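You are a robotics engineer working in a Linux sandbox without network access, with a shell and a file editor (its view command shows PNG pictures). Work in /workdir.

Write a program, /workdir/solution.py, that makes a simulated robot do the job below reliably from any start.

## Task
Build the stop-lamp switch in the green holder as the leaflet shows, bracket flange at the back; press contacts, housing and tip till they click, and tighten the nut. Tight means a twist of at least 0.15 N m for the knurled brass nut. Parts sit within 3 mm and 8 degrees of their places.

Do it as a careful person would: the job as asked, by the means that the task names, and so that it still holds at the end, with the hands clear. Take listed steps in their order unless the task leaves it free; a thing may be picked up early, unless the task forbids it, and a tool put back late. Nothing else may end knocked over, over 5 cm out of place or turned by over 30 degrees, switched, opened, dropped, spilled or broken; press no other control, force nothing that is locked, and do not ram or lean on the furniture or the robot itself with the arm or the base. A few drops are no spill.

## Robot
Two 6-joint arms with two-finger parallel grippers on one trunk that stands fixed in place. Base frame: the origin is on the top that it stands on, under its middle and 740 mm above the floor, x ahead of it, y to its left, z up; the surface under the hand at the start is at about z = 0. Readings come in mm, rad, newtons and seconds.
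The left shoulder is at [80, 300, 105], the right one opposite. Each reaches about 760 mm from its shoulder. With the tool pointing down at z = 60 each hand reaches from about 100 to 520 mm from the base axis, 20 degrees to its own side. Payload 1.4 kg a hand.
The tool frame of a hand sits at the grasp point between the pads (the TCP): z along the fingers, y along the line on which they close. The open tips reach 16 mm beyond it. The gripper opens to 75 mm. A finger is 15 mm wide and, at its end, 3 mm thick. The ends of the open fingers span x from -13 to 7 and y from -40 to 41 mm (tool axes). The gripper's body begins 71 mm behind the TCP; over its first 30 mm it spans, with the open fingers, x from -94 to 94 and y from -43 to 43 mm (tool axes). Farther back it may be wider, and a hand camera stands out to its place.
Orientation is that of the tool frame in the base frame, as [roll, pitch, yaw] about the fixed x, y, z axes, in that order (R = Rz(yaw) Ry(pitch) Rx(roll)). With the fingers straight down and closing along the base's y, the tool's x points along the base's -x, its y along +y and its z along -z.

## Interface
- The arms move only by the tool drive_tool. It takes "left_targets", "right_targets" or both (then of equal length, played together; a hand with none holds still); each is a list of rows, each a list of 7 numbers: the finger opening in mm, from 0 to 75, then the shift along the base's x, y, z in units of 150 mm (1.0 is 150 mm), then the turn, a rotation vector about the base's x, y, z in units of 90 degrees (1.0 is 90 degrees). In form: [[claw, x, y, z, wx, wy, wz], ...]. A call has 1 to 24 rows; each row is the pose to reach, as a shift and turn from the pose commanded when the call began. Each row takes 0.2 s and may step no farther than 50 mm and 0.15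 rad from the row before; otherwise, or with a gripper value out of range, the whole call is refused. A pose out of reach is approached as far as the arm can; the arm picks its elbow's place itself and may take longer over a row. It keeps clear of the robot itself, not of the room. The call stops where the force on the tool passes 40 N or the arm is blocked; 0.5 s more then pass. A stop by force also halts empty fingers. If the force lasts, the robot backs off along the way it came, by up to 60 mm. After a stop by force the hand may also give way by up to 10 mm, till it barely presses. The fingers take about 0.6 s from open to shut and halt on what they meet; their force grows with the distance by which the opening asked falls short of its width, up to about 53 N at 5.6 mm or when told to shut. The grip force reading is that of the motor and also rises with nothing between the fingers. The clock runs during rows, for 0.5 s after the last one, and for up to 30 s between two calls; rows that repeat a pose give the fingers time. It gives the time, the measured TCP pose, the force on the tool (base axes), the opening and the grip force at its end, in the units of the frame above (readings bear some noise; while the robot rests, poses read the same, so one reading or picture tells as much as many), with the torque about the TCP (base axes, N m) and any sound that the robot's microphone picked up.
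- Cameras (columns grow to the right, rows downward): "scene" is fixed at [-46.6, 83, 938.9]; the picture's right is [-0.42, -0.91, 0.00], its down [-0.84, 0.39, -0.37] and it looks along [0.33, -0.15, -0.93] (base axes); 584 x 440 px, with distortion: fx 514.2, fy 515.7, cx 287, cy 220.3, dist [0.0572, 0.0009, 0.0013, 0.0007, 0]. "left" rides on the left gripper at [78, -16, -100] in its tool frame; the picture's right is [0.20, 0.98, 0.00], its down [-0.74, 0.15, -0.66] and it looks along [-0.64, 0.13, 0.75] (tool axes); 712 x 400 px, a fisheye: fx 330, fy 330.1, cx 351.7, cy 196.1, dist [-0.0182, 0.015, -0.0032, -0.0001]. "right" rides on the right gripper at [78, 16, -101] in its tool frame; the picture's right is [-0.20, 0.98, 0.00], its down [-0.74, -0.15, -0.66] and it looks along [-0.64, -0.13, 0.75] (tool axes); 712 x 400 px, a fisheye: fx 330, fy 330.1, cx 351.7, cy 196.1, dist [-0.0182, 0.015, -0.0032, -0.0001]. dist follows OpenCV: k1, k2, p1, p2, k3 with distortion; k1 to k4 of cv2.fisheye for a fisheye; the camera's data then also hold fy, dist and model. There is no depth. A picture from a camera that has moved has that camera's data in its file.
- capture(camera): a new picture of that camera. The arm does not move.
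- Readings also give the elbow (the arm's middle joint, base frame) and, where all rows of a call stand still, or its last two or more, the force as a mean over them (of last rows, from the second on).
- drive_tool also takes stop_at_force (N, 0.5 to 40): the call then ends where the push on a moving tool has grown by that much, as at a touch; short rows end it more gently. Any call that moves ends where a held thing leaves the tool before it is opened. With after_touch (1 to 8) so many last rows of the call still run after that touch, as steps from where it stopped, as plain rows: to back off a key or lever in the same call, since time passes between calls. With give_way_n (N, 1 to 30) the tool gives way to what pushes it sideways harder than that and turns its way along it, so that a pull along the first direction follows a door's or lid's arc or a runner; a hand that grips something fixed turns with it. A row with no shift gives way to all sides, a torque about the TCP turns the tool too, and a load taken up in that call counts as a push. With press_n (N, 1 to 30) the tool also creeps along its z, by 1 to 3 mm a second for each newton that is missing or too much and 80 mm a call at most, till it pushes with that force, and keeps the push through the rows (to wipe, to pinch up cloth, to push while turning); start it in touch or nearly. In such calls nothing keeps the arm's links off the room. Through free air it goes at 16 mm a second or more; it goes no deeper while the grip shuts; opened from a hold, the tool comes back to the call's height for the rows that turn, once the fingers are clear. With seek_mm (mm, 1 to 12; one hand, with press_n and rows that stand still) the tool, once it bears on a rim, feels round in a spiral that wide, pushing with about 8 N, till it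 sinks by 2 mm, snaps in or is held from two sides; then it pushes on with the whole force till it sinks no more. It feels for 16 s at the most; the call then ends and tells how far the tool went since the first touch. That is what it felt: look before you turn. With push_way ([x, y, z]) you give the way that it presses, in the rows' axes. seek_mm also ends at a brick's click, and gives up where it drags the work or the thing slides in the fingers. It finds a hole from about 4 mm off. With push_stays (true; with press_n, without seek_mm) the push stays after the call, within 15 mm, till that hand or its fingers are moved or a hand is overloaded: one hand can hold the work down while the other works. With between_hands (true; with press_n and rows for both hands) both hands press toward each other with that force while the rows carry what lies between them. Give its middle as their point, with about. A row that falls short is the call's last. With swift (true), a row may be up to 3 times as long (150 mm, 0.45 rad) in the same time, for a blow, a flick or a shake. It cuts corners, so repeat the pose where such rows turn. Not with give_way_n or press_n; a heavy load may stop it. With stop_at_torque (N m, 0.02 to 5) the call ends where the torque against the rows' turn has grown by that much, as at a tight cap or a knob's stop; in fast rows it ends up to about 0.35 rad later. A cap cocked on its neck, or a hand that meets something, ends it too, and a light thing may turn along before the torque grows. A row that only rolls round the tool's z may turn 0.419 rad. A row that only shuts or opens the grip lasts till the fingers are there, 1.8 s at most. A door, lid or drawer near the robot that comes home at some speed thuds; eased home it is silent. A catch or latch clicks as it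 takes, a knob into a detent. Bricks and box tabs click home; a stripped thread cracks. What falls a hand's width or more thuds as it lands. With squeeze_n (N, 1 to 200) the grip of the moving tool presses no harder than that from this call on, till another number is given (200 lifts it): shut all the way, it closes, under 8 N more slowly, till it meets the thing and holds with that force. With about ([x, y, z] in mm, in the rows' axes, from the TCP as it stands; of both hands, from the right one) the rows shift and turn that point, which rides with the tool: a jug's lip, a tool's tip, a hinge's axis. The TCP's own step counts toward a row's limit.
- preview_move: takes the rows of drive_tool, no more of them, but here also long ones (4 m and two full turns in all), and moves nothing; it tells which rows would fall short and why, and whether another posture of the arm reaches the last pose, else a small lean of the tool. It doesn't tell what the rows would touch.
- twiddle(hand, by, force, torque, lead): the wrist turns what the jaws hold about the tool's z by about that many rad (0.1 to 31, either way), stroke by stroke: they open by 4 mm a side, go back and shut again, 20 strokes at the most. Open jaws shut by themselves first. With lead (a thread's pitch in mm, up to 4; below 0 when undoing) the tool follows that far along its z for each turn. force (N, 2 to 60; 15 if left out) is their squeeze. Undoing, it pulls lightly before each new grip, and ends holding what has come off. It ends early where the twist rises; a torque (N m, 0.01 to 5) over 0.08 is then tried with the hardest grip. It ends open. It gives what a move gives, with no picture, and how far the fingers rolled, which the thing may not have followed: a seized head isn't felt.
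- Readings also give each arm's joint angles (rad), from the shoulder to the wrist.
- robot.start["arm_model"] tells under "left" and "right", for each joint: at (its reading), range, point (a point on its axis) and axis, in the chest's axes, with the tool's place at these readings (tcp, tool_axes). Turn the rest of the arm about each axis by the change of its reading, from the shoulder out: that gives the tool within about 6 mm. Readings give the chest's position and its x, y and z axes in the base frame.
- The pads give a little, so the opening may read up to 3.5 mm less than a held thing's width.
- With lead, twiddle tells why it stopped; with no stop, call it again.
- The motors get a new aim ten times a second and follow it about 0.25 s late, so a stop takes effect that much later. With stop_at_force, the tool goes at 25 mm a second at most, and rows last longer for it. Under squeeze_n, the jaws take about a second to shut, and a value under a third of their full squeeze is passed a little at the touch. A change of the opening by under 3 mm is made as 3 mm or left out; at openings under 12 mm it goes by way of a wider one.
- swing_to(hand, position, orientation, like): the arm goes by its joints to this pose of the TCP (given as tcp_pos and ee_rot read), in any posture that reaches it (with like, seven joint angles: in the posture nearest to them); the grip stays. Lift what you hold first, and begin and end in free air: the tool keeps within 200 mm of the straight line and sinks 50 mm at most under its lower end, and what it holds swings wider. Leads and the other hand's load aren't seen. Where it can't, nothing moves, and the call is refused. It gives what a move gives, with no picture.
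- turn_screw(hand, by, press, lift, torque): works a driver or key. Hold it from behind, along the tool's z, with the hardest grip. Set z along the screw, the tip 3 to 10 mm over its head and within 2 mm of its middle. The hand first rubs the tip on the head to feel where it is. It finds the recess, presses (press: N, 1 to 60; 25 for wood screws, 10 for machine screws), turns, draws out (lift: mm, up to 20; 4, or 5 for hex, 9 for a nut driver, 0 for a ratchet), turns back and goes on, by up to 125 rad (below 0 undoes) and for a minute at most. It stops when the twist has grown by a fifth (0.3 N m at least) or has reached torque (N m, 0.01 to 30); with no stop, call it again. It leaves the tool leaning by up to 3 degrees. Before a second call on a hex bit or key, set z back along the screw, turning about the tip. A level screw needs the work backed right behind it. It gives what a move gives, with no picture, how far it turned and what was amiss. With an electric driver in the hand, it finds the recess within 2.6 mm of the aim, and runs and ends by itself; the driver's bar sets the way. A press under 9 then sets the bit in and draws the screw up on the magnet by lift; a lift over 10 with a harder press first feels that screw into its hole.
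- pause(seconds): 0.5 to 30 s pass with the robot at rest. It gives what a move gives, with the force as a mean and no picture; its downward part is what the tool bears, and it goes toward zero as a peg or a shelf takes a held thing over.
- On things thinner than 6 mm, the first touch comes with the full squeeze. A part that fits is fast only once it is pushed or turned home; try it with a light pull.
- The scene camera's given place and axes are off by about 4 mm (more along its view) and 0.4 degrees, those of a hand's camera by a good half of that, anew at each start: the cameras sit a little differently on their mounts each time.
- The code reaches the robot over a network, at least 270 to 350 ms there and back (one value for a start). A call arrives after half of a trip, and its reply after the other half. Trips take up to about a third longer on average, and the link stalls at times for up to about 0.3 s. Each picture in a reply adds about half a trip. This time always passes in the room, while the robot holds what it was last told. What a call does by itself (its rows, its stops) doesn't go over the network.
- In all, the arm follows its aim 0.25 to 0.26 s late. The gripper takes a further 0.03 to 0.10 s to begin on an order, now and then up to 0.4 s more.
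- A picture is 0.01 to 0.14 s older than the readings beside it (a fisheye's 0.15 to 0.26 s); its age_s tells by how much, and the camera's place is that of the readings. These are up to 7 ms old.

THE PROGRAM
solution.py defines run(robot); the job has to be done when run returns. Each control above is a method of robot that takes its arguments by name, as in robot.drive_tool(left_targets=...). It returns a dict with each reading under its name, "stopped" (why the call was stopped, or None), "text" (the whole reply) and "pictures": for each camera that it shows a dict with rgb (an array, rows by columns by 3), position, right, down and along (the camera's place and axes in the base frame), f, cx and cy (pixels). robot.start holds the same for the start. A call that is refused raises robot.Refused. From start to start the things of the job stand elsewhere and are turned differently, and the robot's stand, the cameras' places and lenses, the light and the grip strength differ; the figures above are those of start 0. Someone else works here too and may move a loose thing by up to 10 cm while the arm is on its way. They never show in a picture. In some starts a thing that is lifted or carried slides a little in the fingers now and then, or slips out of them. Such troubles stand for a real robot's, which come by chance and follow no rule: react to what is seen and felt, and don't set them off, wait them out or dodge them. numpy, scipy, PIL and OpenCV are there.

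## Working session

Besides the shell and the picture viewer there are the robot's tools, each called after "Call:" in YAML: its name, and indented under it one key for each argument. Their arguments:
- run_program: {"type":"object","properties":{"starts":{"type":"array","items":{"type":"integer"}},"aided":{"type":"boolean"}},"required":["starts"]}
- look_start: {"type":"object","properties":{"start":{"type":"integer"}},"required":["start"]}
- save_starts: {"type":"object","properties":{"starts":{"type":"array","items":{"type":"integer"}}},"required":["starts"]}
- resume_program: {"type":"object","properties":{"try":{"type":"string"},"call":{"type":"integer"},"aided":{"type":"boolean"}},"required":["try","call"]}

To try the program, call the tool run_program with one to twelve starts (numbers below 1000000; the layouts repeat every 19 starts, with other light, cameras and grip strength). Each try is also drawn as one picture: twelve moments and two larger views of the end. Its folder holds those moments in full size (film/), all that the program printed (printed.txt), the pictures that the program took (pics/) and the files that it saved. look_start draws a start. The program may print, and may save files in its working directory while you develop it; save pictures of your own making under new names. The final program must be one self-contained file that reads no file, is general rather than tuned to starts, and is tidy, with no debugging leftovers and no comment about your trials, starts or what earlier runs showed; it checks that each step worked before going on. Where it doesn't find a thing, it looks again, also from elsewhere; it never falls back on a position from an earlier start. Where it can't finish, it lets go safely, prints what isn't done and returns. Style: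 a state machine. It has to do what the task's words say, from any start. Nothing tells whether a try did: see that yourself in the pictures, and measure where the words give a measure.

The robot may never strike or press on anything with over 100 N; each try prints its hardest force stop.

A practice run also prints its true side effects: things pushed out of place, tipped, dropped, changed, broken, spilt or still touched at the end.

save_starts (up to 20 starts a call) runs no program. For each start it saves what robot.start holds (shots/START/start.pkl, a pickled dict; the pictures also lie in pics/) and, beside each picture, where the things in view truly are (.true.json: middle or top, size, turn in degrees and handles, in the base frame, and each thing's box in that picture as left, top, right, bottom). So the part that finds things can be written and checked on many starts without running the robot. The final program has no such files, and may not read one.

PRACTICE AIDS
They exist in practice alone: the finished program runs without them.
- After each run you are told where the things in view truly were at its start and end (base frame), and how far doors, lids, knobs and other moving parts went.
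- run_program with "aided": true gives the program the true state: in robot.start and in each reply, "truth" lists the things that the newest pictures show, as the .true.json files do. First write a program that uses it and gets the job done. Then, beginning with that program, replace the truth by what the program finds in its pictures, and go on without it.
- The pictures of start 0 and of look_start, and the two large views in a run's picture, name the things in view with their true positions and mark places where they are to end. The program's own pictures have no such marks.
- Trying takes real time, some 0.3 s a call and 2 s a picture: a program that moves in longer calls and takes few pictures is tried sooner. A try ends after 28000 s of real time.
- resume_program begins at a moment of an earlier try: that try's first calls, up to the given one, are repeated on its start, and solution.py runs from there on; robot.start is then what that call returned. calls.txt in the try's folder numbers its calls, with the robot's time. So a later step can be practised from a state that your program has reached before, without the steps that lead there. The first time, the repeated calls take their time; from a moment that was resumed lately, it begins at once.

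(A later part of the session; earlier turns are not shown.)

```bash
cd /workdir && cat src/b_vision.py
```

```text
# ---------------------------------------------------------------------------- pictures

def band(values, low, high, soft):
    return (np.minimum(values - low, high - values) / soft + 0.5).clip(0, 1)


def tint_maps(rgb):
    """For each colour of the bench, how surely each pixel has it."""
    logs = np.log(rgb + 4)
    red, blue = logs[..., 0] - logs[..., 1], logs[..., 2] - logs[..., 1]
    table = band(red, -0.9, -0.36, 0.08) * band(blue, 0.06, 0.34, 0.06) * band(logs[..., 1], 3.5, 9, 0.3)
    level = np.median(logs[..., 1][table > 0.5]) if (table > 0.5).any() else 4.9
    bright = logs.max(axis=2) - level
    plain = band(red, -0.33, 0.25, 0.1) * band(blue, -0.28, 0.28, 0.1)
    maps = {"table": table,
            "green": band(red, -2, -0.2, 0.1) * band(blue, -2, -0.08, 0.1),
            "blue": band(blue, 0.42, 9, 0.1) * band(bright, -1.5, 9, 0.3),
            "yellow": band(red, -0.14, 0.55, 0.1) * band(blue, -9, -0.2, 0.1) * band(bright, -1.7, 9, 0.3),
            "red": band(red, 0.55, 9, 0.15),
            "white": plain * band(bright, -0.45, 9, 0.3),
            "grey": plain * band(bright, -1.1, 9, 0.3),
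            "dark": np.maximum(band(red, -0.7, 0.3, 0.1) * band(blue, -0.25, 0.4, 0.1), bright < -1.6)
            * band(bright, -9, -0.75, 0.5)}
    return {name: np.uint8(255 * image) for name, image in maps.items()}


@functools.lru_cache(maxsize=4)
def smoothed(view):
    return cv2.GaussianBlur(view.rgb.astype(np.float32), (0, 0), 0.6)


class View:
    """One picture with its lens, its camera's pose and the things that may hide others."""

    def __init__(self, picture):
        self.rgb = np.ascontiguousarray(picture["rgb"])
        self.focal = np.array([picture["f"], picture.get("fy", picture["f"])])
        self.middle = np.array([picture["cx"], picture["cy"]])
        self.dist = np.asarray(picture.get("dist", np.zeros(5)), float)
        self.fisheye = picture.get("model") == "fisheye"
        axes = np.array([picture[key] for key in ("right", "down", "along")], float).T
        self.pose = pose(picture["position"], Rotation.from_matrix(axes).as_matrix())
        dark = (smoothed(self).max(axis=2) < 14).astype(np.uint8)
        rows, columns = np.indices(dark.shape)
        outer = np.hypot(columns - self.middle[0], rows - self.middle[1]) > 0.95 * self.focal[0]
        self.blind = cv2.dilate(dark * outer, np.ones((9, 9), np.uint8))
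        self.hand, self.other_hands = [], []
        self.arm, self.joints, self.registered = None, None, False
        self.tints = tint_maps(smoothed(self))

    def tint(self, name):
        return self.tints[name] / np.float32(255)

    @property
    def eye(self):
        return self.pose[:3, 3]

    def project(self, points):
        local = (np.asarray(points, float) - self.eye) @ self.pose[:3, :3]
        x, y, z = local[..., 0], local[..., 1], local[..., 2]
        k = self.dist
        if self.fisheye:
            radius = np.hypot(x, y) + 1e-9
            angle = np.arctan2(radius, z).clip(None, 1.6)
            s = angle * angle
            gain = angle * (1 + s * (k[0] + s * (k[1] + s * (k[2] + s * k[3])))) / radius
            a, b = gain * x, gain * y
        else:
            x, y = x / np.maximum(z, 1), y / np.maximum(z, 1)
            s = x * x + y * y
            gain = 1 + s * (k[0] + s * (k[1] + s * k[4]))
            a = x * gain + 2 * k[2] * x * y + k[3] * (s + 2 * x * x)
            b = y * gain + k[2] * (s + 2 * y * y) + 2 * k[3] * x * y
        return np.stack([a, b], axis=-1) * self.focal + self.middle

    def ray(self, pixel):
        lens = np.array([[self.focal[0], 0, self.middle[0]], [0, self.focal[1], self.middle[1]],
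                         [0, 0, 1]])
        pixels = np.asarray(pixel, float).reshape(-1, 1, 2)
        undo = cv2.fisheye.undistortPoints if self.fisheye else cv2.undistortPoints
        flat = undo(pixels, lens, self.dist).reshape(-1, 2)
        rays = unit(np.c_[flat, np.ones(len(flat))]) @ self.pose[:3, :3].T
        return rays.reshape(np.shape(pixel)[:-1] + (3,))

    def at_height(self, pixel, height):
        ray = self.ray(pixel)
        return self.eye + ray * ((height - self.eye[2]) / ray[..., 2:])

    def at_depth(self, pixel, point):
        return self.eye + self.ray(pixel) * norm(point - self.eye)

    def shows(self, pixels, margin=4):
        rows, columns = self.blind.shape
        inside = ((pixels > margin) & (pixels < [columns - 1 - margin, rows - 1 - margin])).all(-1)
        cells = np.where(inside[..., None], pixels, 0).round().astype(int)
        return inside & (self.blind[cells[..., 1], cells[..., 0]] == 0)

    def hidden(self, points, others, grow=0.8):
        """Which points the hands or the other things cover."""
        result = np.zeros(len(points), bool)
        for shape, place in self.hands() + list(others):
            back = inverse(place)
            result |= shape.hides(carry(back, points), carry(back, self.eye), grow)
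        return result

    def mask(self, things, corner=(0, 0), size=None, tint=None):
        """The pixels that things cover, or only their solids of one colour."""
        image = np.zeros(self.blind.shape if size is None else (size, size), np.uint8)
        for shape, place in things:
            for corners, own in zip(shape.corners, shape.tints):
                world = carry(place, corners)
                world = world[(world - self.eye) @ self.pose[:3, 2] > 0.15 * np.linalg.norm(world - self.eye, axis=1)]
                if len(world) > 2 and tint in (None, own):
                    hull = cv2.convexHull(np.int32((self.project(world) - corner) * 8))
                    cv2.fillConvexPoly(image, hull, 1, shift=3)
        return image

    def hands(self):
        return [(shape, self.pose @ place) for shape, place in self.hand] + self.other_hands

    def scale_at(self, point):
        """Pixels per mm."""
        return self.focal[0] / norm(point - self.eye)

    def seen_edges(self, shape, place, others=()):
        """Edge points and tangents of a shape, in its own frame, that this picture shows."""
        eye = carry(inverse(place), self.eye)
        points, tangents = shape.edges(eye)
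        keep = ~shape.hides(points, eye) & self.shows(self.project(carry(place, points)))
        points, tangents = points[keep], tangents[keep]
        keep = ~self.hidden(carry(place, points), others)
        return points[keep], tangents[keep]

    def outline(self, place, points, tangents):
        """Pixels of edge points, the edges' normals there and how little they are shortened."""
        world = carry(place, points)
        pixels = self.project(world)
        along = (self.project(world + 0.1 * tangents @ place[:3, :3].T) - pixels) * 10
        full = self.focal[0] / np.linalg.norm(world - self.eye, axis=1)
        length = np.linalg.norm(along, axis=1) / full
        along = unit(along)
        return pixels, np.c_[-along[:, 1], along[:, 0]], length.clip(0, 1)

    def find_edges(self, pixels, normals, reach):
        """For each pixel, the offset along its normal to the likeliest edge, and its contrast."""
        steps = np.arange(-np.ceil(reach) - 1.5, np.ceil(reach) + 1.6, 0.5)
        line = pixels[:, None] + steps[:, None] * normals[:, None]
        side = np.c_[normals[:, 1], -normals[:, 0]][:, None]
        profile = sum(sample(smoothed(self), line + offset * side) for offset in (-1, 0, 1)) / 3
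        slope = np.linalg.norm(profile[:, 2:] - profile[:, :-2], axis=2)
        before, here, after = slope[:, :-2], slope[:, 1:-1], slope[:, 2:]
        places = steps[2:-2]
        merit = np.sqrt(here) * ((here >= before) & (here > after))
        merit = merit * np.exp(-0.5 * np.square(places / (0.75 * reach)))
        rows, best = np.arange(len(pixels)), merit.argmax(axis=1)
        a, b, c = before[rows, best], here[rows, best], after[rows, best]
        offsets = places[best] + (0.25 * (c - a) / np.maximum(2 * b - a - c, 1e-6)).clip(-.3, .3)
        return offsets, b * (merit[rows, best] > 0)

    def edges_shown(self, pixels, normals):
        """For each pixel, how clearly an edge runs through it."""
        offsets, contrast = self.find_edges(pixels, normals, 1.6)
        return ((contrast - 3) / 9).clip(0, 1) * (np.abs(offsets) < 0.8)


def sample(image, pixels):
    pixels = np.asarray(pixels, np.float32)
    return cv2.remap(image, pixels[..., 0], pixels[..., 1], cv2.INTER_CUBIC,
                     borderMode=cv2.BORDER_REPLICATE)


def lonely(pixels, normals):
    """Weights that fall for edge points with another, parallel edge right beside them."""
    weights = np.ones(len(pixels))
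    a, b = cKDTree(pixels).query_pairs(3.2, output_type="ndarray").T
    across = np.abs(((pixels[a] - pixels[b]) * normals[a]).sum(axis=1))
    close = (np.abs((normals[a] * normals[b]).sum(axis=1)) > 0.9) & (across > 0.5) & (across < 2.4)
    weights[a[close]] = weights[b[close]] = 0.2
    return weights


def edge_terms(view, place, points, tangents, reach):
    """Misfit (px) of each edge point, its weight, and its slope against a move of the point."""
    pixels, normals, length = view.outline(place, points, tangents)
    offsets, contrast = view.find_edges(pixels, normals, reach)
    world = carry(place, points)
    slopes = np.stack([((view.project(world + 0.05 * axis) - pixels) * normals).sum(axis=1) * 20
                       for axis in (X, Y, Z)], axis=1)
    clear = ((contrast - 3) / 9).clip(0, 1)
    weights = clear * length * lonely(pixels, normals) / (1 + np.square(offsets / (0.3 * reach))) ** 2
    return world, offsets, weights, slopes, clear


class Fit:
    """The outcome of a fit: the pose, what the edges alone tell of it and how well they agree."""

    def __init__(self, place, information, agreement, count):
        self.pose, self.information = place, information
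        self.agreement, self.count = agreement, count


EDGE_NOISE = 0.9
WIDE, NARROW = (7, 5, 4, 3, 2.2, 1.6, 1.6), (3, 2.2, 1.6, 1.6)


def solve_pose(start, prior, firmness, gather, reaches):
    """Gauss-Newton steps on the edge terms that gather(pose, reach, afresh) yields."""
    place, information, agreement, count = start, np.zeros((6, 6)), 0.0, 0
    for index, reach in enumerate(reaches):
        terms = gather(place, reach, index % 2 == 0)
        if not terms:
            break
        world, offsets, weights, slopes, clear = (np.concatenate(t) for t in zip(*terms))
        rows = np.c_[slopes, np.cross(world - place[:3, 3], slopes)]
        scale = 1 / (EDGE_NOISE * max(1, reach / 2)) ** 2
        information = scale * (rows.T * weights) @ rows
        pull = scale * (rows.T * weights) @ offsets - firmness @ gap(place, prior)
        place = nudged(place, np.linalg.solve(information + firmness, pull))
        agreement, count = float(np.mean(clear * (np.abs(offsets) < 0.8))), len(offsets)
    return Fit(place, information, agreement, count)


def fit_thing(views, shape, start, firmness, others=(), reaches=WIDE, prior=None):
    """The pose of a shape in pictures whose cameras' poses are known."""
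    seen = []

    def gather(place, reach, afresh):
        if afresh:
            seen[:] = [(view, view.seen_edges(shape, place, others)) for view in views]
        return [edge_terms(view, place, *edges, reach) for view, edges in seen if len(edges[0]) > 3]

    return solve_pose(start, start if prior is None else prior, firmness, gather, reaches)


def fit_camera(view, things, firmness, others=(), reaches=WIDE, prior=None):
    """Moves a view's camera to where the things of known pose fit its picture."""
    seen = []

    def gather(place, reach, afresh):
        view.pose = place
        if afresh:
            seen[:] = [(at, view.seen_edges(shape, at, [t for t in things if t[1] is not at]
                                            + list(others))) for shape, at in things]
        terms = [edge_terms(view, at, *edges, reach) for at, edges in seen if len(edges[0]) > 3]
        return [(world, offsets, weights, -slopes, clear)
                for world, offsets, weights, slopes, clear in terms]

    fit = solve_pose(view.pose, view.pose if prior is None else prior, firmness, gather, reaches)
    view.pose = fit.pose
    return fit


class Search:
    """Slides a shape's edges and colours over the part of a picture around one pixel."""

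    BINS = 12

    def __init__(self, view, pixel, radius, span):
        self.view, self.radius = view, int(radius)
        self.half = self.radius + int(span)
        self.corner = np.round(pixel).astype(int) - self.half
        patch = self.cut(smoothed(view), cv2.BORDER_REPLICATE)
        gx = cv2.Sobel(patch, cv2.CV_32F, 1, 0) / 8
        gy = cv2.Sobel(patch, cv2.CV_32F, 0, 1) / 8
        xx, xy, yy = (gx * gx).sum(axis=2), (gx * gy).sum(axis=2), (gy * gy).sum(axis=2)
        self.maps = []
        for angle in np.arange(self.BINS) * np.pi / self.BINS:
            c, s = np.cos(angle), np.sin(angle)
            across = np.sqrt(np.abs(c * c * xx + 2 * c * s * xy + s * s * yy))
            along = np.sqrt(np.abs(s * s * xx - 2 * c * s * xy + c * c * yy))
            strength = np.maximum(across - 1.5 * along - 1, 0).astype(np.float32)
            self.maps.append(cv2.GaussianBlur(strength / (strength + 6), (0, 0), 0.9))

    def cut(self, image, border=cv2.BORDER_CONSTANT):
        move = np.float32([[1, 0, -self.corner[0]], [0, 1, -self.corner[1]]])
        return cv2.warpAffine(image, move, (2 * self.half + 1,) * 2, flags=cv2.INTER_NEAREST,
                              borderMode=border)

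    def total(self, maps, pixels, weights):
        """The weighted mean of the maps under the pixels, for every shift of them."""
        size = 2 * self.radius + 1
        result = np.zeros((size, size), np.float32)
        cells = np.round(pixels - self.corner).astype(int) - self.radius
        for image, (u, v), weight in zip(maps, cells, weights):
            if 0 <= min(u, v) and max(u, v) + size <= len(image):
                result += np.float32(weight) * image[v:v + size, u:u + size]
        return result / max(np.sum(weights), 1e-6)

    def edge_scores(self, shape, place, most=160):
        eye = carry(inverse(place), self.view.eye)
        points, tangents = shape.edges(eye)
        seen = np.flatnonzero(~shape.hides(points, eye))
        seen = seen[::1 + len(seen) // most]
        pixels, normals, length = self.view.outline(place, points[seen], tangents[seen])
        bins = np.round(np.arctan2(normals[:, 1], normals[:, 0]) / np.pi * self.BINS).astype(int)
        return self.total([self.maps[b % self.BINS] for b in bins], pixels, length)

    def fill_scores(self, shape, place, tint, colour, open_view):
        """How well a colour fills a shape's outline and ends there, where the view is open."""
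        size = 2 * (self.half - self.radius) + 1
        inside = self.view.mask([(shape, place)], self.corner + self.radius, size, tint)
        whole = self.view.mask([(shape, place)], self.corner + self.radius, size)
        width = 2 * int(2 + 0.12 * np.sqrt(whole.sum())) + 1
        around = cv2.dilate(whole, np.ones((width, width), np.uint8)) - whole
        hit, area, spill = (cv2.matchTemplate(image, np.float32(kernel), cv2.TM_CCORR) for image, kernel
                            in ((colour, inside), (open_view, inside), (colour, around)))
        return hit / (0.8 * area + 0.2 * inside.sum() + 1.5 * spill + 1)

    def peak(self, scores):
        row, column = np.unravel_index(scores.argmax(), scores.shape)
        return float(scores[row, column]), np.array([column, row]) - self.radius


class Probe:
    """Scores many small changes of a thing's pose against one picture at once."""

    def __init__(self, view, kind, place, others, reach):
        self.view, self.origin = view, place[:3, 3]
        search = Search(view, view.project(self.origin), reach * view.scale_at(self.origin),
                        span_in(view, kind.shape, place))
        points, tangents = view.seen_edges(kind.shape, place, others)
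        points, tangents = points[::1 + len(points) // 110], tangents[::1 + len(points) // 110]
        _, normals, length = view.outline(place, points, tangents)
        layers = np.round(np.arctan2(normals[:, 1], normals[:, 0]) / np.pi * Search.BINS).astype(int) % Search.BINS
        inner = np.vstack([0.8 * skin + 0.2 * skin.mean(axis=0) for skin in kind.shape.coloured(kind.tint)])
        inner = inner[view.shows(view.project(carry(place, inner))) & ~view.hidden(carry(place, inner), others, 2)]
        inner = inner[::1 + len(inner) // 50]
        self.levers = np.vstack([points, inner]) @ place[:3, :3].T
        self.layers = np.r_[layers, np.full(len(inner), Search.BINS)]
        self.weights = np.r_[length / (length.sum() + 8), np.full(len(inner), 0.4 / (len(inner) + 8))]
        self.corner, self.count = search.corner, len(points)
        self.sharp = np.array(search.maps + [search.cut(view.tint(kind.tint))])
        self.soft = np.array([cv2.GaussianBlur(image, (0, 0), 1.5) for image in self.sharp])

    def scores(self, steps, soft=False):
        moved = self.levers @ Rotation.from_rotvec(-steps[:, 3:]).as_matrix() + steps[:, None, :3] + self.origin
        cells = (self.view.project(moved) - self.corner).round().astype(int).clip(0, self.sharp.shape[1] - 1)
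        return (self.soft if soft else self.sharp)[self.layers, cells[..., 1], cells[..., 0]] @ self.weights


def hunt(views, kind, prior, firmness, others=()):
    """The fit of a thing that may be well off its prior pose: many poses are drawn, the best refined."""
    spread, random = np.linalg.cholesky(np.linalg.inv(firmness)), np.random.default_rng(1)
    probes = [Probe(view, kind, prior, others, 3 * np.abs(spread[:3]).max() + 3) for view in views]
    draws = np.vstack([np.zeros(6), 1.2 * random.normal(size=(2400, 6))])
    for width in (0.5, 0.25, 0.12, 0):
        scores = sum(probe.scores(draws @ spread.T, width > 0.2) for probe in probes)
        best = draws[np.argsort(0.004 * np.square(draws).sum(axis=1) - scores)[:24]]
        draws = np.vstack([best, np.repeat(best, 40, axis=0) + width * random.normal(size=(960, 6))])
    fits = [fit_thing(views, kind.shape, start, firmness, others, NARROW, prior)
            for start in (prior, nudged(prior, spread @ best[0]))]
    fit = max(fits, key=lambda f: f.agreement - 0.004 * gap(f.pose, prior) @ firmness @ gap(f.pose, prior))
    fit.colour = colour_share(views, kind, fit.pose, others)
    return fit


def colour_share(views, kind, place, others):
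    """How much of what the pictures show of a thing at a pose has the thing's colour."""
    inner = carry(place, np.vstack([0.8 * skin + 0.2 * skin.mean(axis=0) for skin in kind.shape.coloured(kind.tint)]))
    values = []
    for view in views:
        pixels = view.project(inner)
        pixels = pixels[view.shows(pixels) & ~view.hidden(inner, others)].round().astype(int)
        values += list(view.tints[kind.tint][pixels[:, 1], pixels[:, 0]] / 255)
    return float(np.mean(values)) if values else 0.0


def span_in(view, shape, place):
    """How far, in pixels, a shape reaches from its origin's pixel."""
    pixels = view.project(carry(place, np.vstack(shape.corners)))
    return min(np.abs(pixels - view.project(place[:3, 3])).max() * 1.25 + 6, 260)


def aim_camera(view, shape, place, radius, rolls):
    """Turns a view's camera till a shape of known pose lies on its picture."""
    start, target = view.pose, place[:3, 3]
    pixel = view.project(target)
    search = Search(view, pixel, radius, span_in(view, shape, place))
    best = (-1, start)
    for roll in rolls:
        view.pose = nudged(start, np.r_[0, 0, 0, unit(target - view.eye) * roll])
        score, shift = search.peak(search.edge_scores(shape, place))
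        swing = turn_onto(view.ray(pixel + shift), target - view.eye)
        best = max(best, (score, pose(view.eye, swing @ view.pose[:3, :3])), key=lambda b: b[0])
    view.pose = best[1]
```

```bash
cd /workdir && ls && wc -l src/*.py && cat build.sh && cat exp/cfg.py && grep -c '# dev$' src/*.py && df -h /workdir | tail -1
```

```text
bak
build.sh
cal1.pkl
cal1.py
cal2.py
cal3.py
cal4.py
cal5.py
dev.py
ed.py
exp
fake.py
finger.pkl
ft0.log
ft1.log
ft1.py
ft2.py
ft3.py
ft_res.pk
kin.py
lg
m1.log
m2.log
m_bracket.log
m_spring.log
mc.py
p.py
pics
runs
sheet.py
shots
solution.py
src
start0
t.py
t2.py
t3.py
t4.py
tools.py
v
   249 src/a_geometry.py
   387 src/b_vision.py
   297 src/c_models.py
   384 src/d_arm.py
   280 src/e_bench.py
   317 src/f_find.py
   292 src/g_plan.py
   123 src/h_setup.py
   747 src/i_job.py
  3076 total
#!/bin/bash
# build.sh [exp file]: concatenates src into solution.py, plus an optional development tail
cd /workdir; cat src/*.py "$@" > solution.py; python3 -m py_compile solution.py && rm -rf __pycache__/solution*
src/a_geometry.py:0
src/b_vision.py:0
src/c_models.py:0
src/d_arm.py:4
src/e_bench.py:0
src/f_find.py:3
src/g_plan.py:1
src/h_setup.py:4
src/i_job.py:25
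/dev/vda        252G  2.1G   80G   3% /
```

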